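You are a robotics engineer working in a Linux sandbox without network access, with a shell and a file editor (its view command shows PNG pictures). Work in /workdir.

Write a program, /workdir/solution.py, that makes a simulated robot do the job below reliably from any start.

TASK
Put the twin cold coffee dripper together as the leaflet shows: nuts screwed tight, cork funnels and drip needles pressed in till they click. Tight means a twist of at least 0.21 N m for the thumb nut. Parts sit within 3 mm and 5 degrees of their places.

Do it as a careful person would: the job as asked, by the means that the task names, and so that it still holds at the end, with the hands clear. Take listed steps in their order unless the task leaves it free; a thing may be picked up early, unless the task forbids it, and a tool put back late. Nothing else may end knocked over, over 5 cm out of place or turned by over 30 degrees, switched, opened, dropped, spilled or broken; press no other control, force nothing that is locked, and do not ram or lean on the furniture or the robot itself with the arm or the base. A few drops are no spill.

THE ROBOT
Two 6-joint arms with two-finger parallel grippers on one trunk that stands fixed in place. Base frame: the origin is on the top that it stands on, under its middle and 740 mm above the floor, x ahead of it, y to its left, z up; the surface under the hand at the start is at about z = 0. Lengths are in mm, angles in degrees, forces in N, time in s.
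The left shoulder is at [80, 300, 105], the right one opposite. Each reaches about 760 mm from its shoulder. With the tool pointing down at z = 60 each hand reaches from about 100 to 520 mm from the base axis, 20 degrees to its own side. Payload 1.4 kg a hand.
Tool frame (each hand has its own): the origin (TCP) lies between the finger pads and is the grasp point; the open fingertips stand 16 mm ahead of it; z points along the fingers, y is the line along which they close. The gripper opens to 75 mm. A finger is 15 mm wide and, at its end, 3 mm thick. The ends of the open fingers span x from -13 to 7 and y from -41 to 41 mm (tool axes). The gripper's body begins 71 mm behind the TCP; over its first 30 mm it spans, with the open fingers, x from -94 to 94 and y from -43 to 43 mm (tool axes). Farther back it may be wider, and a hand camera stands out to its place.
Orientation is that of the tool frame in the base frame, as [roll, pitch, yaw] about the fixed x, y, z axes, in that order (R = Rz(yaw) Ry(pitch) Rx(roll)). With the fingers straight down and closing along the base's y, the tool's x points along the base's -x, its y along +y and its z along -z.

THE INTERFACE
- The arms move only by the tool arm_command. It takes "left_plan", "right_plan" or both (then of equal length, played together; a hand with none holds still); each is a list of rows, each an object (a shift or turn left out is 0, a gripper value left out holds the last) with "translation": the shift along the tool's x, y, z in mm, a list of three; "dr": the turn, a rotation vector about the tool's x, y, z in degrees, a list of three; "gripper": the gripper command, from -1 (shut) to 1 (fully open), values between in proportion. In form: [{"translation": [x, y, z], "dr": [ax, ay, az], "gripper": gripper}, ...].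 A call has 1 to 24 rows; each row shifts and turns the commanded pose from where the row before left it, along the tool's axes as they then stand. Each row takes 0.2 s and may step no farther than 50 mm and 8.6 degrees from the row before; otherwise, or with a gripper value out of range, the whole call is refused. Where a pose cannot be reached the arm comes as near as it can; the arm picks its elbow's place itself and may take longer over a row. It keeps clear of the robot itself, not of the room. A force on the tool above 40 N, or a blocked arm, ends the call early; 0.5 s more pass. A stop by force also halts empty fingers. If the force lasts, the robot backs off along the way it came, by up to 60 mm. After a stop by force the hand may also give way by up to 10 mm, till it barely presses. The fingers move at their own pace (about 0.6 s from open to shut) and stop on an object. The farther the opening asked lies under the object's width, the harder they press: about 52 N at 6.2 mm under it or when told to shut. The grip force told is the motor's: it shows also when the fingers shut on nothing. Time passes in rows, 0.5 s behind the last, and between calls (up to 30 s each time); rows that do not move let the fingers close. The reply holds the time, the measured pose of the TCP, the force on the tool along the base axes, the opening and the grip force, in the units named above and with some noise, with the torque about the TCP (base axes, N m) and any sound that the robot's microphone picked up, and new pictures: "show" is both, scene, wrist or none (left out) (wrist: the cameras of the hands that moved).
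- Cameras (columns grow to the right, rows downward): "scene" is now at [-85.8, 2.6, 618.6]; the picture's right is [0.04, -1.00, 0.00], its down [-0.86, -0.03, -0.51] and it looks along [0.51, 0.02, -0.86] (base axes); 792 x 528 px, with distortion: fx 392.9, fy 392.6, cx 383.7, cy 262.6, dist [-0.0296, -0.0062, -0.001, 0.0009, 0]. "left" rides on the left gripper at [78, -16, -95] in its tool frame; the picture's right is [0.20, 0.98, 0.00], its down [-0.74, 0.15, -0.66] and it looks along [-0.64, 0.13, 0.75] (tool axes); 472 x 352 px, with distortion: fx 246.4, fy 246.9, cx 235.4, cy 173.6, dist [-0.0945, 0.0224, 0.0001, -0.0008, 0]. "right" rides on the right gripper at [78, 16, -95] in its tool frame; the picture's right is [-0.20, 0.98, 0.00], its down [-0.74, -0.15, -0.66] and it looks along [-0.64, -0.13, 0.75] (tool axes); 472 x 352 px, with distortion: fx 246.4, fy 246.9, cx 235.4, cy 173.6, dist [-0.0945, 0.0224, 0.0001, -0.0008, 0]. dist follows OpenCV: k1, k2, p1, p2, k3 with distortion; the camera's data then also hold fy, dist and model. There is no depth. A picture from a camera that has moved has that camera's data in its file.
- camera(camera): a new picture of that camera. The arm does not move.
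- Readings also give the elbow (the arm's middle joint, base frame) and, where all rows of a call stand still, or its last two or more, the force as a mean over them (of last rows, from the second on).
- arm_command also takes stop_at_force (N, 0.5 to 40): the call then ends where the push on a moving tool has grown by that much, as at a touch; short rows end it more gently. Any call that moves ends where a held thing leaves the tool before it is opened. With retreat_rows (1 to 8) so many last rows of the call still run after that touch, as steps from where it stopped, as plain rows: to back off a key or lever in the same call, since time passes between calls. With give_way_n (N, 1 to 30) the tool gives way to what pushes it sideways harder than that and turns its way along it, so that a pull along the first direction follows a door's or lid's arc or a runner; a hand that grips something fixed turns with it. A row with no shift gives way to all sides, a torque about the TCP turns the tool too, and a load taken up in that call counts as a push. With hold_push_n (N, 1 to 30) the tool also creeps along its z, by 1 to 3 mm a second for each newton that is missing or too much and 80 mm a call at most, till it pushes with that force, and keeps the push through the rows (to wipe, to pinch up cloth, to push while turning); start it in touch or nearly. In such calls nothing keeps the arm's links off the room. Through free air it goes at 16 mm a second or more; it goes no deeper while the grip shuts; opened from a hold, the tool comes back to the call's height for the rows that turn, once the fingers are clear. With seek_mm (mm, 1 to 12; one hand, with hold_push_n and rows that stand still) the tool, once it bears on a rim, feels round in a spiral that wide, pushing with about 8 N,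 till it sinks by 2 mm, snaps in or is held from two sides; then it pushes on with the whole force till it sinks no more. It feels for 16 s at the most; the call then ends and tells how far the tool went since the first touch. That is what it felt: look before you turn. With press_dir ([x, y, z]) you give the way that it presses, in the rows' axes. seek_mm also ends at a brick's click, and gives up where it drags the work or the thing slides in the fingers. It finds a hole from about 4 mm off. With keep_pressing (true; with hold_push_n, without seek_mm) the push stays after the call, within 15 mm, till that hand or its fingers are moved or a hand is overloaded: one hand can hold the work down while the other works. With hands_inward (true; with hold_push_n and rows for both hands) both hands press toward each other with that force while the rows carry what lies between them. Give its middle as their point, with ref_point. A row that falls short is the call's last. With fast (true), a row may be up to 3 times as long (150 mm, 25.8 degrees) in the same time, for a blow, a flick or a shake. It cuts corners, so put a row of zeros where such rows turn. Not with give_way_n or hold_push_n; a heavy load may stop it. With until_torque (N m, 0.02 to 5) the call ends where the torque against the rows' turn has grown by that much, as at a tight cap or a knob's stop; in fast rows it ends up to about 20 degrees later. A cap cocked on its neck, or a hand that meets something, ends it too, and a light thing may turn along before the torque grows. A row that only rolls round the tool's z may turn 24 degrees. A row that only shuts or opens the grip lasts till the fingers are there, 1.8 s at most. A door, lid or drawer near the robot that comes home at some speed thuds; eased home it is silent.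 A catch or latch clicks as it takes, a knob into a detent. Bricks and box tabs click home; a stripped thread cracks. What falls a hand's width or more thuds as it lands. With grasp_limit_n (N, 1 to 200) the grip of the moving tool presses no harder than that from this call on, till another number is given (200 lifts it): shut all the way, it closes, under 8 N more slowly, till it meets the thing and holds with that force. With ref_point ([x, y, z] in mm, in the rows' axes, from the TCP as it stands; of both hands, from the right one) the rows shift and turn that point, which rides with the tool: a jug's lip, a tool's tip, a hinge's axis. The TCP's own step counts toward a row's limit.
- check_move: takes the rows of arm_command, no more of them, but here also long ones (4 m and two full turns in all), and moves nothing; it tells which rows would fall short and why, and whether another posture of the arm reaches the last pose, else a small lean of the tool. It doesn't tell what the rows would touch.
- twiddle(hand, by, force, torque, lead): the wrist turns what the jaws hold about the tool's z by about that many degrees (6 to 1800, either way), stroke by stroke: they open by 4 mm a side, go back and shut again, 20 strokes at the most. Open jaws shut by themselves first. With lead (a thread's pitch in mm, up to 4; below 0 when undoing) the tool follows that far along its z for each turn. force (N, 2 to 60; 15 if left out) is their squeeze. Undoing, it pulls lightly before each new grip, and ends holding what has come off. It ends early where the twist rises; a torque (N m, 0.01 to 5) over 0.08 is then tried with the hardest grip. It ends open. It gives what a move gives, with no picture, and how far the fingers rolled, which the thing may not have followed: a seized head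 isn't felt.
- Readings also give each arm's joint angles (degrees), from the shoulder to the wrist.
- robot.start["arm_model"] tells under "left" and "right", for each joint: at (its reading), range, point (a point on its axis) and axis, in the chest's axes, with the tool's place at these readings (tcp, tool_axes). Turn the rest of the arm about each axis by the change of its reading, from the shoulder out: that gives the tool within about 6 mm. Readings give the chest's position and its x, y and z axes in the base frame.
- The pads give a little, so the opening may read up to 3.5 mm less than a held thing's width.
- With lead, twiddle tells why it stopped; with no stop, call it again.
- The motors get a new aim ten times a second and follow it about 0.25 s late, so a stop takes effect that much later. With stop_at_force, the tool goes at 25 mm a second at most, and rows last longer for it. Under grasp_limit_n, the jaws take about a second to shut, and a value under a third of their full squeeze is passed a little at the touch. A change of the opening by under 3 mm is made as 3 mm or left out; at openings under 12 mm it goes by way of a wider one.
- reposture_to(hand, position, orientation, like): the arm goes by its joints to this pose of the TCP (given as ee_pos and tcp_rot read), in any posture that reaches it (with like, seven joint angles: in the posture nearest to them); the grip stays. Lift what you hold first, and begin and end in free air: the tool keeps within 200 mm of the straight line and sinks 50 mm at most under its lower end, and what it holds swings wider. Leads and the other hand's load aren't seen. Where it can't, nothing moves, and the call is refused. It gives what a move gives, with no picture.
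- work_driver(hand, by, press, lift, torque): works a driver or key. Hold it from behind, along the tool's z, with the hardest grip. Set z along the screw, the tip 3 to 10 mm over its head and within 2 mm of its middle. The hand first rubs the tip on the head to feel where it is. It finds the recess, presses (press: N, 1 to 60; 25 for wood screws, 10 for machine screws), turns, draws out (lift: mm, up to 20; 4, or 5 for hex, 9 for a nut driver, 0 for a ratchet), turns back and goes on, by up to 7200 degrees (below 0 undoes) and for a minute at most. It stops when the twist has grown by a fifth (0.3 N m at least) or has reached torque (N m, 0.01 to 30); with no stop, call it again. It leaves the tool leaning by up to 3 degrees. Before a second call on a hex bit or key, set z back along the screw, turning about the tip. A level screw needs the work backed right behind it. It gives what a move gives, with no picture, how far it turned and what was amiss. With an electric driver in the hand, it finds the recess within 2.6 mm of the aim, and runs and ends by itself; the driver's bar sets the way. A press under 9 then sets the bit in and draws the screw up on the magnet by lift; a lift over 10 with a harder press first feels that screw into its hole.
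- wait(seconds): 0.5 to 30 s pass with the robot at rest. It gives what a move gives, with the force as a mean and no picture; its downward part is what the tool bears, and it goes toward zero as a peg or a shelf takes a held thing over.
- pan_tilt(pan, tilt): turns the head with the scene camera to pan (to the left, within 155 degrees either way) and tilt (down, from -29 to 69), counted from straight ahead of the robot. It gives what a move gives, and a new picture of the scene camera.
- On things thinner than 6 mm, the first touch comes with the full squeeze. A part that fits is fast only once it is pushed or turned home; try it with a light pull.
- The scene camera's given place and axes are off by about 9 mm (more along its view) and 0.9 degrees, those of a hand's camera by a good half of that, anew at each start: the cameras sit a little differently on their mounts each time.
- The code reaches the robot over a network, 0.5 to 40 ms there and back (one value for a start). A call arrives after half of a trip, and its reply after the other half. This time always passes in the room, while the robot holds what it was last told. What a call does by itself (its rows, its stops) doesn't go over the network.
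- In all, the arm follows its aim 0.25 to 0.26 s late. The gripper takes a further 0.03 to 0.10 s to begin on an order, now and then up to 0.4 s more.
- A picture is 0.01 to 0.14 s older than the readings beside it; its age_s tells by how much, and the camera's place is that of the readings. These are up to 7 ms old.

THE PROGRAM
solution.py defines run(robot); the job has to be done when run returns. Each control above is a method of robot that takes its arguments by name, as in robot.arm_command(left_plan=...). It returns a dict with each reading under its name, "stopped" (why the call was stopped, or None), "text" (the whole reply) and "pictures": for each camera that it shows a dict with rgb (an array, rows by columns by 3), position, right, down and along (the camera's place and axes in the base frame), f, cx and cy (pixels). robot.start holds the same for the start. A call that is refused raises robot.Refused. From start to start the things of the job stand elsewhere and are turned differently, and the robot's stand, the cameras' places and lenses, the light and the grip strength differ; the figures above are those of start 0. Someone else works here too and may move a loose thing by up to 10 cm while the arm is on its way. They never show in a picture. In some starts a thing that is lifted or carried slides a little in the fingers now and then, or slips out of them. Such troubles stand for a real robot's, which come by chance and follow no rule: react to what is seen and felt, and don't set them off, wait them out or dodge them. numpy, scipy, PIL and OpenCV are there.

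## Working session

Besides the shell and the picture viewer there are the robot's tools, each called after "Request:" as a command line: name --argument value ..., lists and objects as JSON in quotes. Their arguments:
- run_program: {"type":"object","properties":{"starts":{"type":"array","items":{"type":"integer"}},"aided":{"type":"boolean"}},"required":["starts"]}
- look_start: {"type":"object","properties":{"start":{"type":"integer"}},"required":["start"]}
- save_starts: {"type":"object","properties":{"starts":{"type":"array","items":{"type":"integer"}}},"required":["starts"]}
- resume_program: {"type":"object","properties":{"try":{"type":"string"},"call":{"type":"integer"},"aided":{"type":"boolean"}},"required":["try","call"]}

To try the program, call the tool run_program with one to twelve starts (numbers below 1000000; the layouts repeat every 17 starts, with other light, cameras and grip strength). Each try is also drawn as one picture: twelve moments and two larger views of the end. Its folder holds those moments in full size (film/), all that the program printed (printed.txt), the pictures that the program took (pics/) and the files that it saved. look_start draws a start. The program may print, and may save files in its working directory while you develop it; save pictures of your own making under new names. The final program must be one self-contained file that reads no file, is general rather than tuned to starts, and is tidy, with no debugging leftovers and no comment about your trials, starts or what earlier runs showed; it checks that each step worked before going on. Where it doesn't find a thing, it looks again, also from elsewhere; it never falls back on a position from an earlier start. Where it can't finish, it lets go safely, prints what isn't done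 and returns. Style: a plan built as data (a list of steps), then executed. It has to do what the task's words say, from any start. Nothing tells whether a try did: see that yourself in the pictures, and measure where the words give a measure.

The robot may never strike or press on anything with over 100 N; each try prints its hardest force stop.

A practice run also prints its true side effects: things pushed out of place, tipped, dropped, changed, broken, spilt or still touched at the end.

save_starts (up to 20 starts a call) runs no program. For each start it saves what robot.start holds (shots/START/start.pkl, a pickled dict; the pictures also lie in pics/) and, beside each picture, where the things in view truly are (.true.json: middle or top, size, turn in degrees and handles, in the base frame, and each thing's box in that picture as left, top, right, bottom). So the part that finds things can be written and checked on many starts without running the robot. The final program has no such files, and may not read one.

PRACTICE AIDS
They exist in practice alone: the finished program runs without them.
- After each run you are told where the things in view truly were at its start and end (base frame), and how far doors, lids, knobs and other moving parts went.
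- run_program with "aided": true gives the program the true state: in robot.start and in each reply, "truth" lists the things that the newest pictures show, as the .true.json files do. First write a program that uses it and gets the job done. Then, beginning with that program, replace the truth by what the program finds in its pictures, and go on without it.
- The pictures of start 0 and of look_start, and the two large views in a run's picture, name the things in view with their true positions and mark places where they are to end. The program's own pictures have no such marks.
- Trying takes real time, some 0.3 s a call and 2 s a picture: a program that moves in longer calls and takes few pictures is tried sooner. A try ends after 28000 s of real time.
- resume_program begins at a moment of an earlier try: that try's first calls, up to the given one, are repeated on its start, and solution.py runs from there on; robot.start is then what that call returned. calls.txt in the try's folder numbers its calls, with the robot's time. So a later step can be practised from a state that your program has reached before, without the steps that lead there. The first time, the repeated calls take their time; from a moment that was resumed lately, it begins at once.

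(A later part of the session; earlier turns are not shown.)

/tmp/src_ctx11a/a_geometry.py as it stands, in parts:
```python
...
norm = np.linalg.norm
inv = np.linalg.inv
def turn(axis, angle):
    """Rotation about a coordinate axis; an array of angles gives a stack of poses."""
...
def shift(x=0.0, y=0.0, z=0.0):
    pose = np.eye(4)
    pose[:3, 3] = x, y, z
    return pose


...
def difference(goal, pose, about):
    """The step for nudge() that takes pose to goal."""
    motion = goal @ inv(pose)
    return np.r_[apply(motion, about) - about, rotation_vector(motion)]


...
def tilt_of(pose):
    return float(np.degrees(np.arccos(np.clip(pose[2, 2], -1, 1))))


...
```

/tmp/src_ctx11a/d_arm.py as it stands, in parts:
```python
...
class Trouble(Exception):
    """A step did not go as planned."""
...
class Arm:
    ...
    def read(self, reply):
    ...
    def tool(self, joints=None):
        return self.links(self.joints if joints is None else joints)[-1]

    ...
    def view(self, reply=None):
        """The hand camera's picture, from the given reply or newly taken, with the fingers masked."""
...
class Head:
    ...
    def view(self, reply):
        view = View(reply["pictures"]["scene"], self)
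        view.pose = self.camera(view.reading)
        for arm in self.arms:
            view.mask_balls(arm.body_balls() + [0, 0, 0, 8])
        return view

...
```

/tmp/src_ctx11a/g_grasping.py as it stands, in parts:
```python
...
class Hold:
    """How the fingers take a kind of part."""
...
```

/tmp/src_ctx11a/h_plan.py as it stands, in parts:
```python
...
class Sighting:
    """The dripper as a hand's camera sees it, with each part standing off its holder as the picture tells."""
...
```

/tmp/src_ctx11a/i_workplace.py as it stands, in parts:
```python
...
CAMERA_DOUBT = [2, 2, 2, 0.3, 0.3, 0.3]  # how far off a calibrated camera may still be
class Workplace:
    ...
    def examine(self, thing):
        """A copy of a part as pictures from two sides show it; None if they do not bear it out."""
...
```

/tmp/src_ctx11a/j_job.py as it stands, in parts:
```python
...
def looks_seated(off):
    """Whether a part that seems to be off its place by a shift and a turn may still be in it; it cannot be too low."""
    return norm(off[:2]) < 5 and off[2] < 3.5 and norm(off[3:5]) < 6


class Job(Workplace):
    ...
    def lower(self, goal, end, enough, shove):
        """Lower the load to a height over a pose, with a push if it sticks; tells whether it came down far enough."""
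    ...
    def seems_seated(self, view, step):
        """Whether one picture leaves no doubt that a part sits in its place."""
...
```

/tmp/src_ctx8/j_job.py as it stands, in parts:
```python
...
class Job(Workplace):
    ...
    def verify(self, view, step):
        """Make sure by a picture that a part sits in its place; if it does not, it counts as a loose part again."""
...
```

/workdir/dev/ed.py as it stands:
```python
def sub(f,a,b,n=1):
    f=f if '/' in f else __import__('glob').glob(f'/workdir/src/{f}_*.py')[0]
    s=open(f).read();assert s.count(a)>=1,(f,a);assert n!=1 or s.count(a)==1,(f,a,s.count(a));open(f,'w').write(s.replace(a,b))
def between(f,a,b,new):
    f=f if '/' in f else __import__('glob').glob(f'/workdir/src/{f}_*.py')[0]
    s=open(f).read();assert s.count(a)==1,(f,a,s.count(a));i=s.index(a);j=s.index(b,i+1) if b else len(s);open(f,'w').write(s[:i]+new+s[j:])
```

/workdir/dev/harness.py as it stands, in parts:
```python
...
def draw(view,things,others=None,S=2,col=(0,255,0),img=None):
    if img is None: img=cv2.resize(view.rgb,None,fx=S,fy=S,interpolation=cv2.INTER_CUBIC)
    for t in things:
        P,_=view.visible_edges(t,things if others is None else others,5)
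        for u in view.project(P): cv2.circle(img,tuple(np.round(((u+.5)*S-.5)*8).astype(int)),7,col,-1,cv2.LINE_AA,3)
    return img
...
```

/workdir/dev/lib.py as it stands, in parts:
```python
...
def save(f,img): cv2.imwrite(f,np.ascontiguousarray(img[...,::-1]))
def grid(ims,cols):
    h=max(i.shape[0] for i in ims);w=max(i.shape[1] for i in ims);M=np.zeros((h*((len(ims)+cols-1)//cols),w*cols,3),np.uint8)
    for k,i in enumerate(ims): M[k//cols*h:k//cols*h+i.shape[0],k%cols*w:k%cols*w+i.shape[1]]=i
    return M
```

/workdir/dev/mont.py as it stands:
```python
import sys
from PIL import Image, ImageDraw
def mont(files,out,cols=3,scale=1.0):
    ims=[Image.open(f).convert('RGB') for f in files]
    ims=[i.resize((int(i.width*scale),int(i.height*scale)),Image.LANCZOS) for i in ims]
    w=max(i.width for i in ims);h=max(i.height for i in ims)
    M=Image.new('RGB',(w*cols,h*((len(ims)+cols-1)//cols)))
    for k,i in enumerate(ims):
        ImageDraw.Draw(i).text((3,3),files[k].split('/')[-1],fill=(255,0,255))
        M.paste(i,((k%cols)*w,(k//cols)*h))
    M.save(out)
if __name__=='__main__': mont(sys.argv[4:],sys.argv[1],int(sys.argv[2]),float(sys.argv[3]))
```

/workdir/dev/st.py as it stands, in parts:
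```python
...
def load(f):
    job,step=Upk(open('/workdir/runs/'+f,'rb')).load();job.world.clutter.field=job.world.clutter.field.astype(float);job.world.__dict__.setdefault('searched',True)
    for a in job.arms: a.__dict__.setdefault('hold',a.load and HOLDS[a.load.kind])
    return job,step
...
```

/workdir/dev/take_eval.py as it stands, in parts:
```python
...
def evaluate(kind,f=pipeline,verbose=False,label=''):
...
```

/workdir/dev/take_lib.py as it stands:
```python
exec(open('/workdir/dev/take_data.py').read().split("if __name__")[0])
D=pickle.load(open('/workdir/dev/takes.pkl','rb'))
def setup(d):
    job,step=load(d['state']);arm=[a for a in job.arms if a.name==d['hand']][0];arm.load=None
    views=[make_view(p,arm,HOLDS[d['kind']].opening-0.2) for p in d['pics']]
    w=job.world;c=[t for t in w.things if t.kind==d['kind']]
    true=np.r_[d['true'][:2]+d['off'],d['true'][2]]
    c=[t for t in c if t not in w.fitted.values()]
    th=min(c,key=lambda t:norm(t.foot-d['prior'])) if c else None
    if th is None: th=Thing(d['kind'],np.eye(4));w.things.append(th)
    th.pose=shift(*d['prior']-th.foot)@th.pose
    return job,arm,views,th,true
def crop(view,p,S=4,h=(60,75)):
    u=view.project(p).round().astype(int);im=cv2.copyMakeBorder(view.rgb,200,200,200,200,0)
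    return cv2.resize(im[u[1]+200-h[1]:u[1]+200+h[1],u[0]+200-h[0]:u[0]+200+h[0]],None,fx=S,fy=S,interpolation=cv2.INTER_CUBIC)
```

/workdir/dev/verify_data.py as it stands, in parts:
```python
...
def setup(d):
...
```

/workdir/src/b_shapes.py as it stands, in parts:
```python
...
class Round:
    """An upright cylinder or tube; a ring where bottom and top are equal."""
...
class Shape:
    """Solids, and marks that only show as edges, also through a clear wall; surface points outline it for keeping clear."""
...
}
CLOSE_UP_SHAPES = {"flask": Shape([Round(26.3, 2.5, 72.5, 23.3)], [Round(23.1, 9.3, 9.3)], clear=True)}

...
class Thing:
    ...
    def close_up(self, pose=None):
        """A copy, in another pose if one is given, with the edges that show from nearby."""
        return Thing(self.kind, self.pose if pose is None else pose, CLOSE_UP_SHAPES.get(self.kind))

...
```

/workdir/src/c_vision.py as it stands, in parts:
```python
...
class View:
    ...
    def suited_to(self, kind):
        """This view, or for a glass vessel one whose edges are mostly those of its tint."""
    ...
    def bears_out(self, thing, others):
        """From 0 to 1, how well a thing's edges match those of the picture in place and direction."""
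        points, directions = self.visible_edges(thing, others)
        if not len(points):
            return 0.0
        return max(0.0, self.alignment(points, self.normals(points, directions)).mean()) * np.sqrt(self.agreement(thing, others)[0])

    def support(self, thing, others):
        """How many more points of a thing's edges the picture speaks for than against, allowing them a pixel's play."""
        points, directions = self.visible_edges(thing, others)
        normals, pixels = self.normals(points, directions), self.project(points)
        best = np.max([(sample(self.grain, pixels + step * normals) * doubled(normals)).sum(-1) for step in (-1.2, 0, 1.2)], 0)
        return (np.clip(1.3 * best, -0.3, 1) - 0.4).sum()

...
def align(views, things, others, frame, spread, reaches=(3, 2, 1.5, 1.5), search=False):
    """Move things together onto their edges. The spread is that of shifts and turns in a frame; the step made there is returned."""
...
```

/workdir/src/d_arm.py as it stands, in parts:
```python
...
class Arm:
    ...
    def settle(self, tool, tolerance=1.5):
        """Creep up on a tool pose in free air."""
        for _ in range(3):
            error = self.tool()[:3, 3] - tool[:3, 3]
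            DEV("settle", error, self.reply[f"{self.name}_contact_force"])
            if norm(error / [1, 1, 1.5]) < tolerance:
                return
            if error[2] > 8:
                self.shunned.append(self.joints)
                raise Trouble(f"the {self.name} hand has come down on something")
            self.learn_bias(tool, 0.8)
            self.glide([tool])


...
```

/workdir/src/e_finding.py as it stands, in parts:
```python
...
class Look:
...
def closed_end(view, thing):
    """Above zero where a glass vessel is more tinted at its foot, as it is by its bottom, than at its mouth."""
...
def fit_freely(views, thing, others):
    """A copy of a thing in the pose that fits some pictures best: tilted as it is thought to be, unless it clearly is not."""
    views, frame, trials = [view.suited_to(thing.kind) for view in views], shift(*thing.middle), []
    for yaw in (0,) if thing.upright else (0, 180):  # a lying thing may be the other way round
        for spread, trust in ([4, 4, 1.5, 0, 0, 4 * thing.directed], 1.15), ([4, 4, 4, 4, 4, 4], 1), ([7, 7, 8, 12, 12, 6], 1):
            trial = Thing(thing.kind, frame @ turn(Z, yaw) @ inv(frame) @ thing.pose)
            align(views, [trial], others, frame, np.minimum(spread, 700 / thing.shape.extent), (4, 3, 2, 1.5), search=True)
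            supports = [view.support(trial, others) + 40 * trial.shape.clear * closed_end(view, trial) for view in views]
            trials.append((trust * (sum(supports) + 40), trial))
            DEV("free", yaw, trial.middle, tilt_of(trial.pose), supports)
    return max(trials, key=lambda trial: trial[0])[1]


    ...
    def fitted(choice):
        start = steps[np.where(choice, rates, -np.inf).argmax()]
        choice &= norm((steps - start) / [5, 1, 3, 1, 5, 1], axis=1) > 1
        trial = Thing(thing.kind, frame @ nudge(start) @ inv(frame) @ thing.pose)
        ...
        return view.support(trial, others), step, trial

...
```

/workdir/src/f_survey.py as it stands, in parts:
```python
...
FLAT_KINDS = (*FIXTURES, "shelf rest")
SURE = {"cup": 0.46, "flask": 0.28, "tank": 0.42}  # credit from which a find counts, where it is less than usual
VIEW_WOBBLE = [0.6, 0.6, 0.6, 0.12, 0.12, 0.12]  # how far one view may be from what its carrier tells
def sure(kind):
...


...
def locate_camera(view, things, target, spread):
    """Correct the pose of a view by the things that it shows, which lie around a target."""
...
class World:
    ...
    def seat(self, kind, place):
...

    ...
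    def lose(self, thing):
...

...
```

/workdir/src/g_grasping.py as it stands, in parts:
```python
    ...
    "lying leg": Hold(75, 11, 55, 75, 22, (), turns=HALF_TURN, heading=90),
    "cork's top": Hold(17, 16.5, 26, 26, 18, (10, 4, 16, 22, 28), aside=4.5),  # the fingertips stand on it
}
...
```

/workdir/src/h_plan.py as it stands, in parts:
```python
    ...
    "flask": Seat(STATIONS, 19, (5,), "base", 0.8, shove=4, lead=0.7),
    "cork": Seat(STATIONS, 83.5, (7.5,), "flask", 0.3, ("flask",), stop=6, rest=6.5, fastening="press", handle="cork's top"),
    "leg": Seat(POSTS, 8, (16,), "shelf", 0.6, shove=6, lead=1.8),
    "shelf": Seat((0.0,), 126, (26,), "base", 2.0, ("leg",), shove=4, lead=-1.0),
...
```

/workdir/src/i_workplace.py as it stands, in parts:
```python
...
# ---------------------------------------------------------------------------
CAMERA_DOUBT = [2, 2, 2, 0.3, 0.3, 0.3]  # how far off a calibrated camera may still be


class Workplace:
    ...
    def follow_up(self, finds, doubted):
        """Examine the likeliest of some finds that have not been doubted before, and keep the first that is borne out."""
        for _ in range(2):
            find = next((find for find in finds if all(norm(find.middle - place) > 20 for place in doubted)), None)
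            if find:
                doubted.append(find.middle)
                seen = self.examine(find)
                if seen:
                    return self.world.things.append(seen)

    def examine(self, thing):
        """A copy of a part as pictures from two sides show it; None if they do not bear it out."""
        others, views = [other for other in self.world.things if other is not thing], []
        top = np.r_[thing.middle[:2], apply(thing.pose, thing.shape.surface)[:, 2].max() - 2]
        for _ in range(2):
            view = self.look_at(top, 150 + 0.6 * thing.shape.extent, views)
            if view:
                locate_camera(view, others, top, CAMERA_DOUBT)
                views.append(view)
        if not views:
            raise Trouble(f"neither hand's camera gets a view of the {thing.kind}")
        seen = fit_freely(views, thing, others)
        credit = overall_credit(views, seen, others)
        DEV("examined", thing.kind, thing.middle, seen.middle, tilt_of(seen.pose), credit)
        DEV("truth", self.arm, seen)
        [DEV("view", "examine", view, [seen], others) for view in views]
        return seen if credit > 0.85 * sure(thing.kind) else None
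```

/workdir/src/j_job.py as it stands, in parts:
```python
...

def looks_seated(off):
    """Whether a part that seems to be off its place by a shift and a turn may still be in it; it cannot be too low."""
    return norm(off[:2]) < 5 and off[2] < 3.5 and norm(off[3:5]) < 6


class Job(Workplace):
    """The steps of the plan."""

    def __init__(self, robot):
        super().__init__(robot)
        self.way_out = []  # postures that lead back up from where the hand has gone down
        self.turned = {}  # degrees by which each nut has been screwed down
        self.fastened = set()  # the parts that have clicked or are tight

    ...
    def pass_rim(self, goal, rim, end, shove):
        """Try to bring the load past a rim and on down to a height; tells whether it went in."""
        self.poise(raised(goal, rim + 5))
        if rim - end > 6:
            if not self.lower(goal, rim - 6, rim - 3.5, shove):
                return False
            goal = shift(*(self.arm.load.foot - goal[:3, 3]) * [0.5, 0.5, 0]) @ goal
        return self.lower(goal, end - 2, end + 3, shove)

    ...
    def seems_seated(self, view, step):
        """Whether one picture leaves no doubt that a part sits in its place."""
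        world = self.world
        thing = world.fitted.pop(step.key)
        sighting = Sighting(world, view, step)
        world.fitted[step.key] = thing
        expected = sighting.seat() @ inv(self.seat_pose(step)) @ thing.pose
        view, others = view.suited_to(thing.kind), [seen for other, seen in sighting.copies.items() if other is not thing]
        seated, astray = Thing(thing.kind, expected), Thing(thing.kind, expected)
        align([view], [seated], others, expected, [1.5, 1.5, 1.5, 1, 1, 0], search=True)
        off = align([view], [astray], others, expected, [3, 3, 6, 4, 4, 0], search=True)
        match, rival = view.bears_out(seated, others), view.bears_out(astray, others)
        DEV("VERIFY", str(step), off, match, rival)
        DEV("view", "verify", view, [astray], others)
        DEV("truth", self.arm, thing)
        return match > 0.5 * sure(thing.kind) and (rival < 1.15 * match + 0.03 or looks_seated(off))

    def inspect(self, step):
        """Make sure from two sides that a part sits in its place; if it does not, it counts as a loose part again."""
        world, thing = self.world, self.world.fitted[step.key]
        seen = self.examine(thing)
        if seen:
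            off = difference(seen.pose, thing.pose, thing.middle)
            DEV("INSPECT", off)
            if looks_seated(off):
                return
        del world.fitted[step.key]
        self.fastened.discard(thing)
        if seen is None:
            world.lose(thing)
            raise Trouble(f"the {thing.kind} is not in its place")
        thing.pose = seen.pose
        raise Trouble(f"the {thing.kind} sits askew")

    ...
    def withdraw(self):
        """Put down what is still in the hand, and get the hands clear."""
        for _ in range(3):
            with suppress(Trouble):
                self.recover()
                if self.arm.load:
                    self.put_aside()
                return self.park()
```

```bash
cd /workdir; export OMP_NUM_THREADS=1 OPENBLAS_NUM_THREADS=1; cat > /tmp/v2.py <<'E'
exec(open("/workdir/dev/verify_data.py").read().split("\nif __name__")[0])
D=[d for d in pickle.load(open('/workdir/dev/verify.pkl','rb')) if d['kind']=='flask']
part=int(sys.argv[1])
for d in D[part::2]:
    job,step,th,v,ex=setup(d);w=job.world
    w.fitted.pop(step.key);s=Sighting(w,v,step);w.fitted[step.key]=th
    exp=s.seat();view=v.suited_to('flask');others=[x for o,x in s.copies.items() if o is not th]
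    seated=th.close_up(exp);align([view],[seated],others,exp,[1.2,1.2,1,0.3,0.3,0],search=True)
    best=[]
    for a in range(0,360,30):
        t=th.close_up(exp@turn(Z,a)@shift(3.5,0,2.2)@turn(Y,-5.5));align([view],[t],others,t.pose,[1.5,1.5,1,0.7,0.7,0],(3,2,1.5));best.append(view.support(t,others))
    fr=th.close_up(exp);off=align([view],[fr],others,exp,[3,3,3,4,4,0],search=True)
    line=f"{d['state'][:12]:12s} tilt {d['tilt']:.0f} low {d['low']:5.1f} seated {view.support(seated,others):6.1f} caught {max(best):6.1f} diff {max(best)-view.support(seated,others):6.1f} free {view.support(fr,others):6.1f} {off[:5].round(1)}"
    if len(ex)==2:
        O=[o for o in w.things if o is not th]
        for e in ex: locate_camera(e,O,th.middle,CAMERA_DOUBT)
        V=[e.suited_to('flask') for e in ex];fr=th.close_up();off=align(V,[fr],O,th.pose,[3,3,3,4,4,0],search=True);line+=f' | exam {off[:5].round(1)}'
    print(line,flush=True)
E
(python3 /tmp/v2.py 0 > /tmp/o1 2>&1 &); python3 /tmp/v2.py 1 > /tmp/o2 2>&1; sleep 3; cat /tmp/o1 /tmp/o2 | sort -k3,3n -k1,1
```

```text
043_start0/s tilt 0 low   0.5 seated   59.1 caught   72.6 diff   13.5 free   59.3 [-1.6 -1.6  1.8  0.5 -0.3]
043_start0/s tilt 0 low   1.3 seated   53.4 caught   44.2 diff   -9.2 free   63.1 [-1.6 -1.8  2.6  0.2  0.4]
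043_start10/ tilt 0 low   1.5 seated   38.4 caught   30.7 diff   -7.7 free   38.5 [-1.8 -0.6  1.2 -0.4 -0.3]
043_start10/ tilt 0 low  -0.1 seated   57.7 caught   72.8 diff   15.2 free   94.0 [-3.4  0.8  3.2  0.2 -0.5]
043_start11/ tilt 0 low   0.5 seated   52.2 caught   41.3 diff  -10.8 free   60.2 [-2.9 -3.   2.6  0.3  0.2]
043_start11/ tilt 0 low   0.9 seated   52.9 caught   43.7 diff   -9.2 free   55.5 [-2.7  1.5  2.1  0.2 -0.3]
043_start12/ tilt 0 low  -1.1 seated   40.5 caught   40.4 diff   -0.1 free   43.3 [-3.8  1.5  1.2 -0.   0.6]
043_start13/ tilt 0 low  -0.0 seated   87.6 caught   71.4 diff  -16.3 free  100.4 [-2.5 -0.1  2.5  0.  -0.1]
043_start13/ tilt 0 low  -0.0 seated   93.0 caught   77.5 diff  -15.5 free   96.3 [-2.8 -1.4  3.2  0.4 -0.1]
043_start14/ tilt 0 low   0.5 seated   73.6 caught   58.8 diff  -14.9 free   79.7 [-2.7 -1.1  3.   0.3 -0.2]
043_start14/ tilt 0 low  -0.3 seated   67.4 caught   52.1 diff  -15.3 free   73.2 [-1.8  0.   2.4 -0.1 -0.5]
043_start15/ tilt 0 low   0.6 seated   52.2 caught   47.4 diff   -4.7 free   52.7 [-0.7  0.8  1.6 -0.  -0.1]
043_start15/ tilt 0 low  -0.5 seated   45.5 caught   70.8 diff   25.3 free   72.9 [-4.7  2.7  3.5  0.9  3.2]
043_start16/ tilt 0 low   0.7 seated   58.9 caught   50.2 diff   -8.6 free   68.7 [-2.6 -1.8  3.   0.4 -0.1]
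043_start16/ tilt 0 low  -0.0 seated   56.4 caught   50.2 diff   -6.2 free   57.1 [-3.   0.8  2.1 -0.1  0.2]
043_start2/s tilt 0 low   1.0 seated   32.3 caught   24.3 diff   -8.0 free   39.1 [-4.2 -4.6  1.3 -2.5  1. ]
043_start2/s tilt 0 low   1.5 seated   47.9 caught   50.0 diff    2.1 free   52.8 [-2.9 -4.1  2.4  0.2  0.8]
043_start5/s tilt 0 low   0.7 seated   44.1 caught   38.5 diff   -5.6 free   50.8 [-2.4 -0.9  2.5  0.1 -0. ]
043_start8/s tilt 0 low   1.0 seated   51.8 caught   40.4 diff  -11.4 free   53.2 [-2.2 -2.6  1.5  0.1  0.1]
043_start8/s tilt 0 low  -0.3 seated   57.4 caught   59.8 diff    2.5 free   70.1 [-2.3  1.4  2.7 -0.3 -0.5]
043_start9/s tilt 0 low  -0.4 seated   55.4 caught   54.0 diff   -1.4 free   64.5 [-3.1 -1.   2.9  0.2 -0.3]
043_start9/s tilt 0 low  -0.6 seated   57.6 caught   52.8 diff   -4.8 free   60.2 [-2.7  0.4  2.2 -0.2 -0.6]
047_start17/ tilt 0 low  -0.8 seated   57.1 caught   54.8 diff   -2.3 free   70.0 [-2.8 -2.   2.8  0.3 -0. ]
047_start18/ tilt 0 low  -0.2 seated   31.9 caught   26.9 diff   -5.0 free   34.9 [-2.5  0.5  1.9  0.2 -0.3]
047_start19/ tilt 0 low  -0.5 seated   51.5 caught   74.4 diff   23.0 free   62.4 [-1.9  0.1  2.9  0.1 -0.3] | exam [ 0.1 -0.4 -0.3 -0.5  0.2]
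047_start20/ tilt 0 low   0.2 seated   73.1 caught   59.7 diff  -13.4 free   76.3 [-2.5 -0.6  3.4  0.2 -0.3] | exam [ 0.  -0.2 -0.9 -0.7  0.2]
047_start20/ tilt 0 low   0.3 seated   47.0 caught   21.5 diff  -25.6 free   47.4 [-3.7  0.1  0.8  0.6 -0.6] | exam [-3.1  0.1 -0.1  0.4  0.5]
047_start21/ tilt 0 low   0.4 seated   70.3 caught   51.0 diff  -19.3 free   77.4 [-3.   0.6  2.6  0.2 -0.3]
047_start22/ tilt 0 low   1.4 seated   45.2 caught   44.1 diff   -1.1 free   54.2 [-1.4 -0.8  2.8  0.2  0.1] | exam [ 1.   0.6 -0.4 -0.6 -0. ]
047_start23/ tilt 0 low   0.2 seated   39.8 caught   35.7 diff   -4.1 free   43.1 [-1.9 -0.8  2.2  0.2 -0. ] | exam [-0.4 -0.1 -0.3  0.1  0.1]
047_start23/ tilt 0 low   0.4 seated   18.1 caught   15.6 diff   -2.5 free   18.0 [-2.6  0.1 -0.7 -0.3  1.1] | exam [-0.6  0.   1.2 -0.4  0.1]
047_start24/ tilt 0 low   1.5 seated   30.5 caught   31.6 diff    1.1 free   32.2 [-5.9  3.9  2.4  3.   4.8] | exam [-1.   0.6 -1.1 -0.3 -0.2]
047_start25/ tilt 0 low   0.3 seated   52.7 caught   54.2 diff    1.6 free   65.9 [-1.2  1.   2.7 -0.2 -0.2]
047_start25/ tilt 0 low  -0.3 seated   50.6 caught   43.1 diff   -7.4 free   52.6 [-2.1 -1.9  0.8  0.1  0. ]
047_start26/ tilt 0 low  -0.0 seated   58.8 caught   52.5 diff   -6.3 free   67.8 [-2.3 -2.   2.9  0.3  0.1]
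047_start26/ tilt 0 low  -0.1 seated   60.3 caught   55.3 diff   -5.0 free   70.1 [-2.4  0.5  2.7 -0.2 -0.5]
043_start5/s tilt 5 low   2.6 seated   16.1 caught   39.6 diff   23.5 free   35.9 [-3.4  0.6  1.7  1.5  3.1]
047_start17/ tilt 6 low   2.7 seated   42.2 caught  100.1 diff   57.8 free  100.5 [-5.1 -3.7  4.6 -3.4  4. ]
047_start18/ tilt 6 low   2.3 seated   29.5 caught   79.5 diff   50.0 free   78.9 [-3.5 -5.6  4.4 -5.9  2. ] | exam [-1.  -4.6  1.4 -5.7  1.8]
047_start21/ tilt 6 low   2.6 seated   31.7 caught   71.8 diff   40.1 free   72.7 [-3.9  6.1  5.   5.7  2.1]
047_start22/ tilt 6 low   2.1 seated   28.8 caught   61.0 diff   32.1 free   60.9 [-5.4  1.   3.5  1.4  5.8] | exam [-3.8  1.3  2.1  1.2  5. ]
047_start24/ tilt 6 low   1.9 seated   30.5 caught   58.4 diff   27.9 free   58.0 [-5.4  0.7  3.5  1.3  5.5] | exam [-4.   1.6  2.2  1.   5.1]
```

```bash
cd /workdir; export OMP_NUM_THREADS=1 OPENBLAS_NUM_THREADS=1; cat > /tmp/v3.py <<'E'
exec(open("/workdir/dev/verify_data.py").read().split("\nif __name__")[0])
D=[d for d in pickle.load(open('/workdir/dev/verify.pkl','rb')) if d['kind']=='flask' and d['tilt']==0]
S=[]
for d in D:
    job,step,th,v,ex=setup(d);w=job.world
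    w.fitted.pop(step.key);s=Sighting(w,v,step);w.fitted[step.key]=th
    S.append((th,s.seat(),v.suited_to('flask'),[x for o,x in s.copies.items() if o is not th]))
exec(open('/workdir/dev/take_eval.py').read().split("if __name__")[0])
V=eval(sys.argv[1])
for r,b,t,bo,fr,fz in V:
    CLOSE_UP_SHAPES['flask']=Shape([Round(r,b,t,bo)],[Round(fr,fz,fz)],clear=True);E=[]
    for th,exp,view,others in S:
        f=th.close_up(exp);off=align([view],[f],others,exp,[3,3,3,4,4,0],search=True);h=(exp[:3,3]-view.eye)[:2];h/=norm(h)
        E.append(np.r_[off[:2]@h,off[2],norm(off[3:5]),view.support(f,others)])
    E=np.array(E);print((r,b,t,bo,fr,fz),'verify med',np.median(E,0),'sd',E.std(0),'tilt>2.5:',(E[:,2]>2.5).sum());evaluate('flask')
E
(python3 /tmp/v3.py "[(26.3,2.5,72.5,23.3,23.1,9.3),(27,2.5,72.5,23.9,23.7,9.3),(27,3,72,24,23.7,9.6)]" > /tmp/o1 2>&1 &); python3 /tmp/v3.py "[(26.7,3,73,23.7,23.5,10),(27,4,73,24,23.7,10.5),(26.6,4,74,23.6,23.4,10.8)]"; sleep 3; cat /tmp/o1
```

```text
(26.7, 3, 73, 23.7, 23.5, 10) verify med [-1.63 -0.03  0.48 53.76] sd [ 1.4   0.7   1.35 12.29] tilt>2.5: 3
flask   n=65 mean [ 0.68  0.39 -0.1 ] sd [2.42 2.05 1.21] med [ 0.33  0.11 -0.05] n>3 11
(27, 4, 73, 24, 23.7, 10.5) verify med [-1.09 -1.43  1.01 52.82] sd [ 1.61  0.86  1.6  11.1 ] tilt>2.5: 3
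flask   n=65 mean [ 1.3   0.41 -0.7 ] sd [2.36 2.07 0.93] med [ 1.    0.19 -0.68] n>3 9
(26.6, 4, 74, 23.6, 23.4, 10.8) verify med [-1.82 -0.39  0.34 53.2 ] sd [ 1.44  0.64  1.32 12.61] tilt>2.5: 3
flask   n=65 mean [ 0.24  0.38 -0.65] sd [2.33 2.05 1.21] med [-0.01  0.12 -0.64] n>3 11
(26.3, 2.5, 72.5, 23.3, 23.1, 9.3) verify med [-2.72  2.52  0.38 60.21] sd [ 1.27  0.86  1.06 17.51] tilt>2.5: 3
flask   n=65 mean [-0.39  0.38  1.38] sd [2.33 2.03 1.27] med [-0.63  0.08  1.22] n>3 12
(27, 2.5, 72.5, 23.9, 23.7, 9.3) verify med [-0.69 -0.75  0.64 54.26] sd [ 1.34  0.8   1.41 16.72] tilt>2.5: 3
flask   n=65 mean [ 1.45  0.38 -0.31] sd [2.2  2.08 1.03] med [ 1.17  0.15 -0.36] n>3 9
(27, 3, 72, 24, 23.7, 9.6) verify med [-1.12 -0.49  1.07 52.57] sd [ 1.53  0.86  1.6  10.5 ] tilt>2.5: 3
flask   n=65 mean [1.34 0.39 0.2 ] sd [2.18 2.08 0.96] med [1.08 0.14 0.3 ] n>3 8
```

```bash
cd /workdir; export OMP_NUM_THREADS=1 OPENBLAS_NUM_THREADS=1; python3 - <<'E'
exec(open('/workdir/dev/ed.py').read())
sub('b','Shape([Round(26.3, 2.5, 72.5, 23.3)], [Round(23.1, 9.3, 9.3)], clear=True)}','Shape([Round(26.7, 3.2, 73.2, 23.7)], [Round(23.5, 10.1, 10.1)], clear=True)}')
sub('d','''        for _ in range(3):
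            error = self.tool()[:3, 3] - tool[:3, 3]''','''        for most in (22, 9, 9):  # at first the joints' friction alone may hold the hand up
            error = self.tool()[:3, 3] - tool[:3, 3]''')
sub('d','if error[2] > 8:','if error[2] > most:')
sub('e','trial = Thing(thing.kind, frame @ turn(Z, yaw) @ inv(frame) @ thing.pose)','trial = thing.close_up(frame @ turn(Z, yaw) @ inv(frame) @ thing.pose)')
sub('e','    return max(trials, key=lambda trial: trial[0])[1]','    return Thing(thing.kind, max(trials, key=lambda trial: trial[0])[1].pose)')
sub('f','SURE = {"cup": 0.46, "flask": 0.28, "tank": 0.42}','SURE = {"cup": 0.46, "flask": 0.28, "leg": 0.46, "tank": 0.42}')
sub('h','stop=6, rest=6.5, fastening="press"','stop=5, rest=1.5, fastening="press"')
sub('g','''"cork's top": Hold(17,''','''"cork's top": Hold(20,''')
sub('h','shove=6, lead=1.8','shove=6, lead=1.0')
sub('i','''                seen = self.examine(find)
                if seen:
''','''                seen, credit = self.examine(find)
                if credit > BORNE_OUT:
''')
sub('i','''"""A copy of a part as pictures from two sides show it; None if they do not bear it out."""''','''"""A copy of a part as pictures from two sides show it, and its credit as a share of that which makes a find sure."""''')
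sub('i','''        return seen if credit > 0.85 * sure(thing.kind) else None''','''        return seen, credit / sure(thing.kind)''')
sub('i','''CAMERA_DOUBT = [2, 2, 2, 0.3, 0.3, 0.3]  # how far off a calibrated camera may still be
''','''CAMERA_DOUBT = [2, 2, 2, 0.3, 0.3, 0.3]  # how far off a calibrated camera may still be
BORNE_OUT = 0.85  # the share of its usual credit that an examined part needs
''')
between('j','def looks_seated(off):','class Job','''def looks_seated(thing, off):
    """Whether a part that seems to be off its place by a shift and a turn may still be in it; it cannot be too low."""
    return norm(off[:2]) < 5 and off[2] < 3.5 and norm(off[3:5]) < (3.5 if thing.shape.height > 50 else 6)


''')
sub('j','''        return self.lower(goal, end - 2, end + 3, shove)''','''        return self.lower(goal, end - 2, end + min(3, 0.4 * rim), shove)''')
between('j','        seated, astray = Thing(thing.kind, expected)','        DEV("VERIFY"','''        seated, astray = thing.close_up(expected), thing.close_up(expected)
        align([view], [seated], others, expected, [1.5, 1.5, 1.5, 0.7, 0.7, 0], search=True)
        off = align([view], [astray], others, expected, [3, 3, 4, 4, 4, 0], search=True)
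        match, rival = view.bears_out(seated, others), view.bears_out(astray, others)
''')
sub('j','or looks_seated(off))','or looks_seated(thing, off))')
between('j','        seen = self.examine(thing)\n        if seen:','        thing.pose = seen.pose','''        seen, credit = self.examine(thing)
        DEV("INSPECT", difference(seen.pose, thing.pose, thing.middle))
        if credit > 0.6 * BORNE_OUT and looks_seated(thing, difference(seen.pose, thing.pose, thing.middle)):
            return
        del world.fitted[step.key]
        self.fastened.discard(thing)
        if credit < BORNE_OUT:
            world.lose(thing)
            raise Trouble(f"the {thing.kind} is not in its place")
''')
E
cat > dev/verify_eval.py <<'E'
exec(open("/workdir/dev/verify_data.py").read().split("\nif __name__")[0])
D=pickle.load(open('/workdir/dev/verify.pkl','rb'));LAST={}
def DEV(tag,*a): LAST[tag]=a
for k in sys.argv[1:]:
  R=[]
  for d in [d for d in D if d['kind']==k]:
    job,step,th,v,ex=setup(d);w=job.world;ok=job.seems_seated(v,step);_,off,m,r=LAST['VERIFY'];R.append(np.r_[off[:5],m,r])
    line=f"  {k} {d['state'][:12]:12s} tilt {d['tilt']:.0f} ok {ok} {off[:5].round(1)} {m:.2f} {r:.2f}";bad=ok==(d['tilt']>3)
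    if len(ex)==2:
        it=iter(ex);job.look_at=lambda *a:next(it);seen,cr=job.examine(th);o=difference(seen.pose,th.pose,th.middle);ok2=cr>0.6*BORNE_OUT and looks_seated(th,o)
        line+=f' | exam {ok2} {o[:5].round(1)} {cr:.2f}';bad|=ok2==(d['tilt']>3)
    if bad or d['tilt']>3: print(line,flush=True)
  print(k,len(R),'med',np.median(R,0),'sd',np.std(R,0),'min match',np.min(R,0)[5].round(2))
E
(python3 dev/verify_eval.py flask cork leg > /tmp/o1 2>&1 &); python3 dev/verify_eval.py shelf nut cup filter tank needle lid > /tmp/o2 2>&1; sleep 20; cat /tmp/o1 /tmp/o2
```

```text
  flask 043_start15/ tilt 0 ok False [-4.4  2.3  2.   1.   3.8] 0.29 0.37
  flask 043_start5/s tilt 5 ok True [-0.6 -0.  -5.9  1.9  0.5] 0.17 0.11
  flask 047_start17/ tilt 6 ok False [-4.3 -3.4  2.4 -3.5  4.5] 0.32 0.57
  flask 047_start18/ tilt 6 ok False [-2.7 -4.9  2.  -6.3  2.3] 0.18 0.47 | exam True [1.7 0.4 1.5 0.  0. ] 0.79
  flask 047_start21/ tilt 6 ok False [-3.1  5.3  2.9  6.1  2.4] 0.23 0.43
  flask 047_start22/ tilt 6 ok False [-4.5  1.   0.9  1.4  6.3] 0.27 0.47 | exam True [ 1.4  1.3  2.6 -0.   0. ] 0.75
  flask 047_start24/ tilt 6 ok False [-4.7  0.9  1.2  1.5  6. ] 0.26 0.49 | exam False [-0.9  0.8  1.   1.2  5.3] 1.50
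  flask 047_start24/ tilt 0 ok False [-5.5  3.6  1.2  4.2  5.9] 0.23 0.30 | exam True [-0.9  1.  -1.5  0.  -0. ] 1.13
flask 42 med [-1.6  -0.3  -0.16  0.09  0.41  0.49  0.5 ] sd [1.35 1.79 1.34 1.73 1.73 0.13 0.11] min match 0.17
cork 20 med [-0.41 -0.15  0.3   0.05  0.16  0.89  0.88] sd [0.38 0.3  0.5  0.34 0.24 0.03 0.03] min match 0.79
  leg 043_start13/ tilt 0 ok False [0. 0. 0. 0. 0.] 0.00 0.00
shelf 12 med [ 0.07  1.83  2.2  -0.04  0.4   0.75  0.75] sd [0.84 2.44 1.95 0.28 0.68 0.05 0.05] min match 0.69
  nut 043_start11/ tilt 0 ok False [ -2.    7.2 -10.8  -1.8  -2.2] 0.09 0.57
nut 12 med [-0.2   0.15 -0.23 -0.49  0.22  0.47  0.51] sd [1.36 2.3  3.13 3.37 4.86 0.14 0.1 ] min match 0.09
cup 21 med [ 0.31 -0.04 -0.45  0.2  -0.55  0.66  0.66] sd [0.69 0.82 0.49 0.49 0.58 0.05 0.05] min match 0.56
filter 20 med [ 0.96  0.05 -0.85  0.02  0.07  0.69  0.7 ] sd [1.76 1.75 0.8  2.46 2.55 0.07 0.18] min match 0.54
tank 17 med [ 0.83 -0.02  0.36 -0.13  0.1   0.73  0.73] sd [1.11 0.94 0.65 0.39 0.61 0.03 0.04] min match 0.7
needle 7 med [ 0.12 -0.05 -1.11 -0.35  0.75  0.55  0.55] sd [0.4  0.51 0.46 0.53 0.9  0.04 0.04] min match 0.47
lid 12 med [-0.53  0.08 -0.23 -0.08 -0.23  0.82  0.82] sd [0.93 0.77 0.59 0.21 0.15 0.05 0.03] min match 0.67
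```

```bash
cd /workdir; export OMP_NUM_THREADS=1 OPENBLAS_NUM_THREADS=1; tail -3 /tmp/o1; cat > /tmp/v4.py <<'E'
exec(open("/workdir/dev/verify_data.py").read().split("\nif __name__")[0])
D=pickle.load(open('/workdir/dev/verify.pkl','rb'))
def DEV(tag,*a):
    if tag=='free': print('   ',a[1].round(1),round(a[2],1),np.round(a[3]))
ims=[]
for d in [d for d in D if d['kind']=='flask' and len(d['exam'])==2]:
    job,step,th,v,ex=setup(d);print(d['state'],d['tilt'])
    it=iter(ex);job.look_at=lambda *a:next(it);seen,cr=job.examine(th);print('  ',cr)
    if d['tilt']: ims+=[crop(e,th.middle) for e in ex] if 0 else [draw(e,[seen.close_up()],[],S=2) for e in ex]
save('/tmp/m.png',grid(ims[:4],2))
E
python3 /tmp/v4.py
```

```text
cork 20 med [-0.41 -0.15  0.3   0.05  0.16  0.89  0.88] sd [0.38 0.3  0.5  0.34 0.24 0.03 0.03] min match 0.79
  leg 043_start13/ tilt 0 ok False [0. 0. 0. 0. 0.] 0.00 0.00
leg 36 med [ 1.23  0.06  0.17  0.25 -0.58  0.7   0.71] sd [1.06 0.47 0.81 0.26 0.74 0.13 0.13] min match 0.0
047_start18/state_37.pkl 6.0
    [375.7  23.3  57.1] 0.0 [45. 66.]
    [374.   21.9  55.9] 6.2 [55. 73.]
    [374.   21.9  55.8] 6.2 [55. 72.]
   0.7850622381519252
047_start19/state_45.pkl 0.0
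    [378.2 117.8  54.4] 0.0 [57. 69.]
    [378.3 117.8  54.4] 0.2 [56. 69.]
    [378.3 117.8  54.4] 0.2 [56. 69.]
   1.4507158679109347
047_start20/state_21.pkl 0.0
    [364.3 314.7  54.2] 0.0 [46. 54.]
    [364.4 314.6  54.2] 0.1 [45. 54.]
    [364.4 314.6  54.2] 0.1 [45. 54.]
   1.3802515036273848
047_start20/state_35.pkl 0.0
    [362.4 214.2  54.7] 0.0 [38. 56.]
    [362.7 214.3  54.2] 1.0 [26. 58.]
    [362.7 214.3  54.1] 1.0 [26. 57.]
   0.8728811373239398
047_start22/state_25.pkl 0.0
    [373.4 331.4  54.5] 0.0 [49. 55.]
    [373.3 331.4  54.5] 0.2 [49. 55.]
    [373.3 331.4  54.5] 0.2 [49. 55.]
   1.4794350305591468
047_start22/state_41.pkl 6.0
    [374.4 231.6  58.2] 0.0 [53. 71.]
    [372.2 230.7  56.5] 5.5 [62. 82.]
    [372.1 230.7  56.5] 5.8 [62. 83.]
   0.7509417856905433
047_start23/state_36.pkl 0.0
    [ 370.7 -177.9   54.7] 0.0 [45. 60.]
    [ 370.7 -178.    54.7] 0.5 [46. 60.]
    [ 370.7 -177.9   54.6] 0.4 [46. 61.]
   1.2778813589638198
047_start23/state_85.pkl 0.0
    [ 370.1 -277.2   55.3] 0.0 [35. 40.]
    [ 370.2 -277.3   55.4] 0.4 [39. 42.]
    [ 370.2 -277.3   55.3] 0.3 [39. 42.]
   1.3725134206657694
047_start24/state_23.pkl 6.0
    [370.1 218.4  57.5] 0.0 [60. 50.]
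    [370.6 218.3  56.6] 5.4 [69. 71.]
    [370.5 218.3  56.6] 5.5 [68. 71.]
   1.4984500133262868
047_start24/state_38.pkl 0.0
    [369.8 118.5  54.1] 0.0 [44. 58.]
    [369.8 118.5  54.1] 0.2 [44. 58.]
    [369.8 118.5  54. ] 0.2 [44. 58.]
   1.1297784304200413
```

View /tmp/m.png

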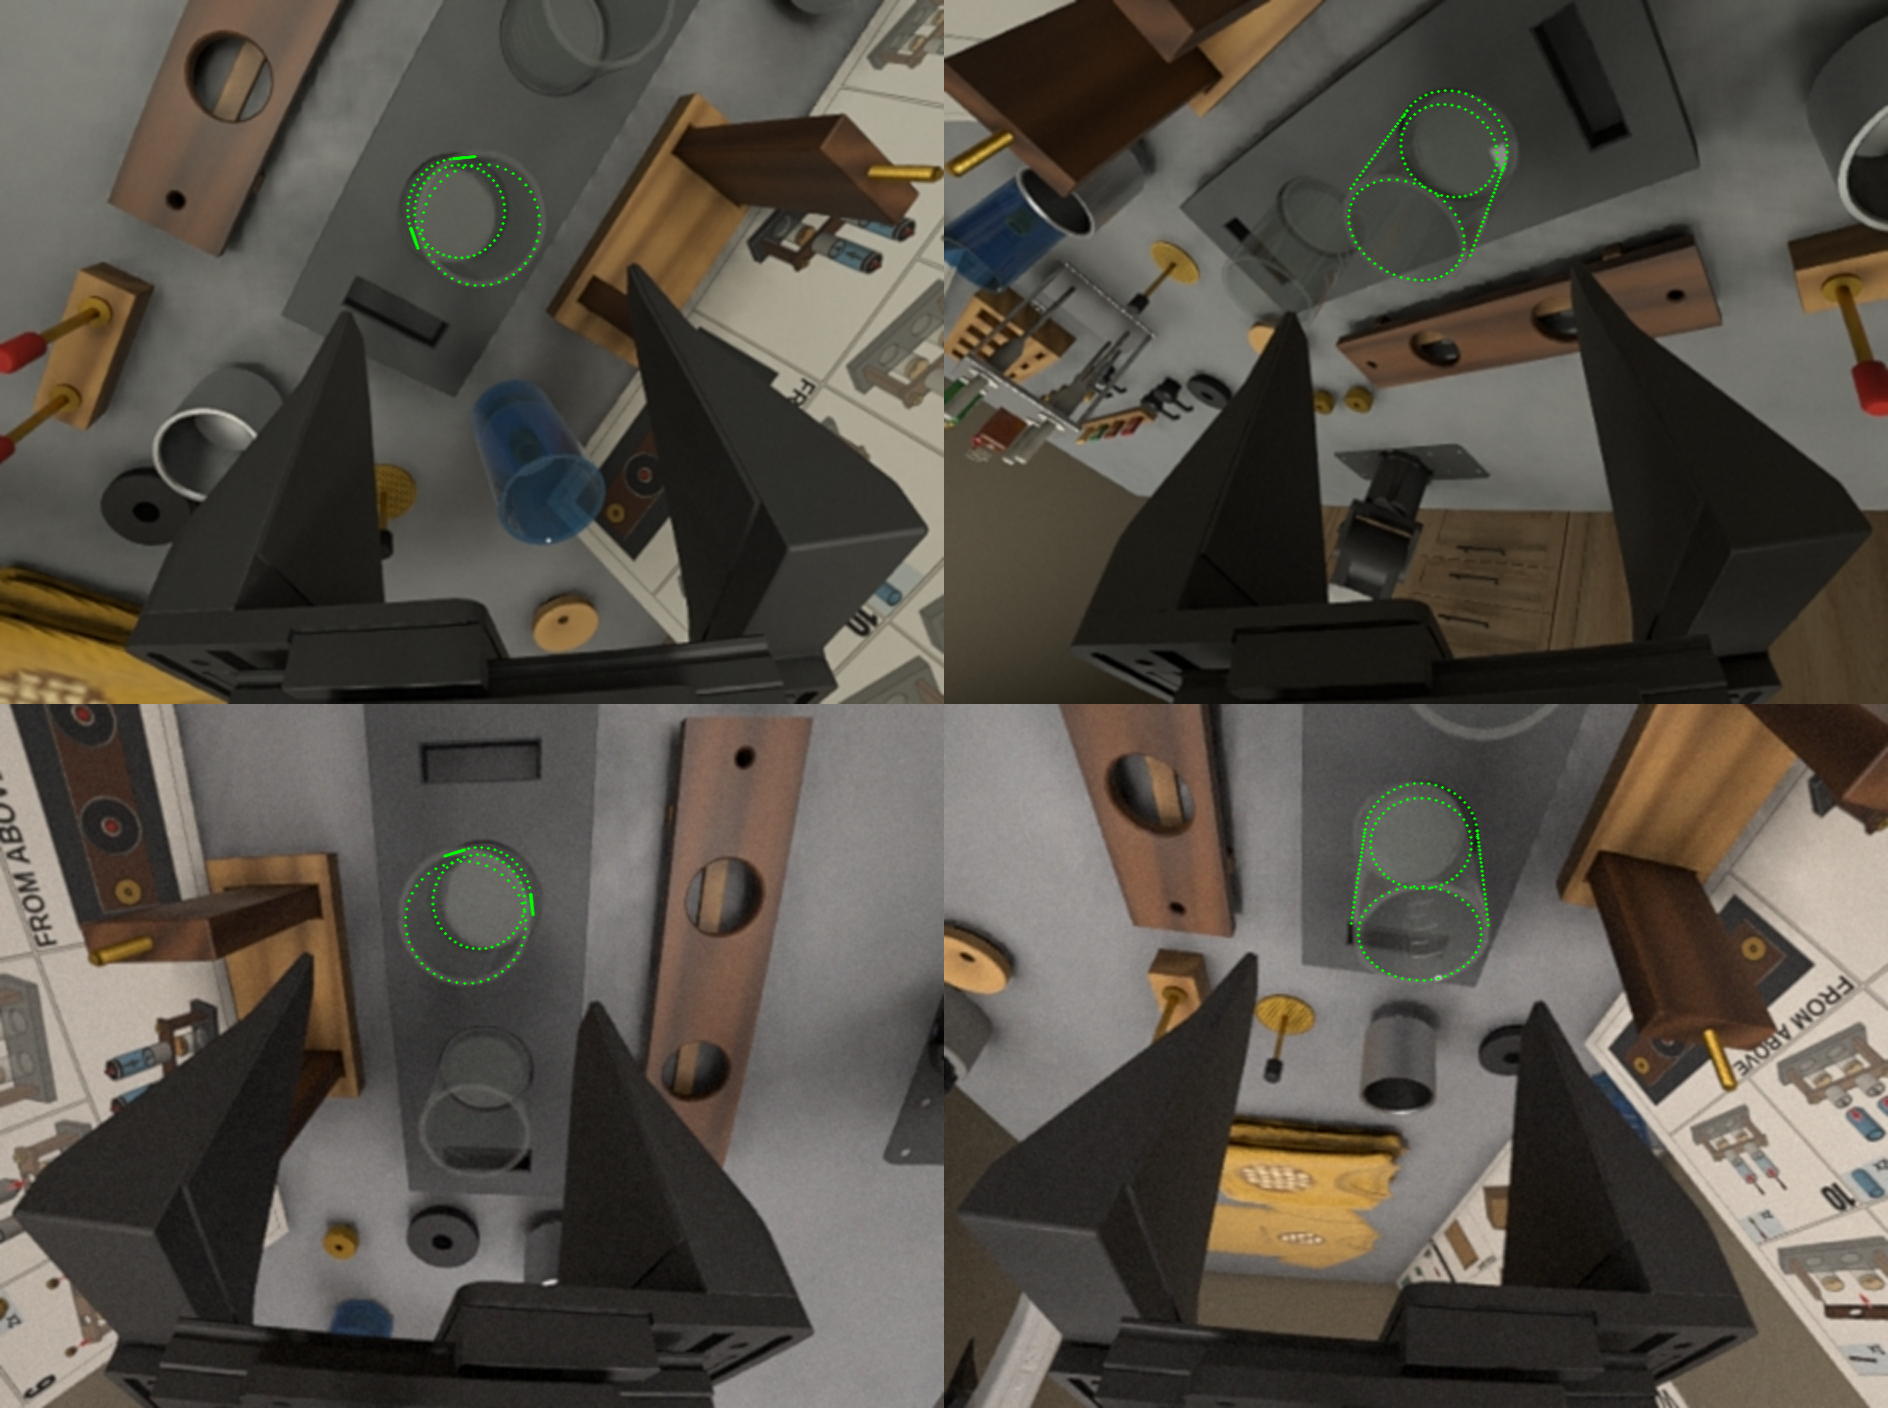

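```bash
cd /workdir; export OMP_NUM_THREADS=1 OPENBLAS_NUM_THREADS=1; python3 - <<'E'
exec(open('/workdir/dev/ed.py').read())
between('e','        for spread, trust in','    return Thing(thing.kind, max(trials','''        for spread, trust in ([4, 4, 1.5, 0, 0, 4 * thing.directed], 1.08), ([4, 4, 4, 4, 4, 4], 1), ([7, 7, 8, 12, 12, 6], 1):
            trial = thing.close_up(frame @ turn(Z, yaw) @ inv(frame) @ thing.pose)
            align(views, [trial], others, frame, np.minimum(spread, 700 / thing.shape.extent), (4, 3, 2, 1.5), search=True)
            support = sum(view.support(trial, others) for view in views)
            tint = sum(closed_end(view, trial) for view in views if thing.shape.clear and not thing.upright)
            trials.append((trust * (support + 60) + 40 * tint, trial))
            DEV("free", yaw, trial.middle, tilt_of(trial.pose), support, tint)
''')
E
python3 dev/verify_eval.py flask | grep exam; cd runs/047_start19; grep -v "^  #" log.txt | sed -n '/^fixture/,/STEP/p' | cut -c1-170 | grep -v "thing \|pic\|route" | head -50;  grep -n "FINAL" log.txt | cut -c1-900
```

```text
  flask 047_start18/ tilt 6 ok False [-2.7 -4.9  2.  -6.3  2.3] 0.18 0.47 | exam False [-0.  -1.   0.3 -6.   1.6] 1.33
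  flask 047_start22/ tilt 6 ok False [-4.5  1.   0.9  1.4  6.3] 0.27 0.47 | exam False [-0.7  0.4  0.9  1.3  5.4] 1.59
  flask 047_start24/ tilt 6 ok False [-4.7  0.9  1.2  1.5  6. ] 0.26 0.49 | exam False [-0.9  0.8  1.   1.2  5.3] 1.50
  flask 047_start24/ tilt 0 ok False [-5.5  3.6  1.2  4.2  5.9] 0.23 0.30 | exam True [-0.9  1.  -1.5  0.  -0. ] 1.13
fixture base [(np.float64(0.8445870251369542), array([373.76,  62.37,   0.  ])), (np.float64(0.3693208550267267), array([374.18,  43.47,   0.  ])), (np.float64(0.19333258
fixture shelf [(np.float64(0.7641598649295255), array([253.16,  65.09,  12.  ])), (np.float64(0.3346796472179208), array([253.37,  30.38,  12.  ])), (np.float64(0.2853467
fixture leg rack [(np.float64(0.6840229092389424), array([500.35,  66.39,   0.  ])), (np.float64(0.22630147149674537), array([498.62,  46.44,   0.  ])), (np.float64(0.224
fixture needle rack [(np.float64(0.73171144064867), array([ 239.48, -148.08,    0.  ])), (np.float64(0.27339589417336707), array([ 239.45, -110.07,    0.  ])), (np.float6
found tank [ 343.28 -260.78    0.  ] 0.76
found tank [296.27 402.22   0.  ] 0.7
found cork [  99.49 -152.16    0.  ] 0.93
found cork [174.23 243.55   0.  ] 0.88
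found filter [490.35 204.09   0.  ] 0.8
found filter [ 587.48 -210.47    0.  ] 0.79
found lid [ 381.84 -128.84    0.  ] 0.87
found lid [281.55 296.46   0.  ] 0.84
found flask [140.91 141.86   0.  ] 0.49
found cup [ 489.96 -228.76    0.  ] 0.63
found cup [569.81 449.82   0.  ] 0.59
found nut [175.52 -24.95   0.  ] 0.88
found nut [465.17 298.43   0.  ] 0.68
calibration right 0.83
calibration right 0.86
calibration right 0.87
calibration left 0.84
calibration left 0.83
calibration left 0.89
search ['flask'] [ 687.03 -230.83   15.  ]
search ['flask'] [ 681.55 -229.71   15.  ]
search ['flask'] [ 680.71 -229.73   15.  ]
search ['flask'] [ 90. 440.  15.]
search ['flask'] [130. 360.  15.]
search ['flask'] [ 130. -340.   15.]
search ['flask'] [610. 480.  15.]
search ['flask'] [ 370. -300.   15.]
search ['flask'] [330. 460.  15.]
search ['flask'] [ 30. 400.  15.]
search ['flask'] [ 30. 480.  15.]
search ['flask'] [530. 220.  15.]
search ['flask'] [30. 20. 15.]
search ['flask'] [ 130. -220.   15.]
search ['flask'] [ 90. 440.  15.]
search ['flask'] [ 30. 400.  15.]
   errors left [-0.12 -0.1  -0.1  -1.61 -1.69 -0.49  1.   -3.8   2.2   0.04 -0.19 -0.08 -0.01 -0.   -0.01 -0.02  0.19 -0.12 -0.03]
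   errors right [ 0.    0.06  0.01 -0.26  0.04  0.64  7.82 -3.63  0.83 -0.39 -0.46  0.   -0.01  0.    0.   -0.02  0.62  1.22 -0.67]
STEP fit the left flask state_45.pkl sim 193.2 real 258
289:FINAL [('shelf', [245.0, 70.0, 17.0], 0), ('leg', [490.0, 120.0, 76.0], 0), ('flask', [370.0, 120.0, 55.0], 0), ('cup', [560.0, 452.0, 34.0], 0), ('filter', [481.0, 207.0, 30.0], 0), ('tank', [289.0, 406.0, 48.0], 0), ('lid', [273.0, 300.0, 8.0], 0), ('leg', [490.0, 20.0, 76.0], 0), ('flask', [673.0, -226.0, 36.0], 0), ('cup', [480.0, -226.0, 34.0], 0), ('filter', [576.0, -207.0, 30.0], 0), ('tank', [334.0, -258.0, 48.0], 0), ('lid', [372.0, -126.0, 8.0], 0), ('cork', [166.0, 247.0, 8.0], 0), ('nut', [455.0, 301.0, 8.0], 0), ('needle', [230.0, -117.0, 52.0], 0)]
```

```bash
cd /workdir/runs/047_start19; ls v0*search* | head -4; python3 ../../dev/mont.py /tmp/m.png 2 0.8 $(ls v0*search* | head -3) v001_overview.jpg
```

```text
v008_search.jpg
v009_search.jpg
v010_search.jpg
v011_search.jpg
```

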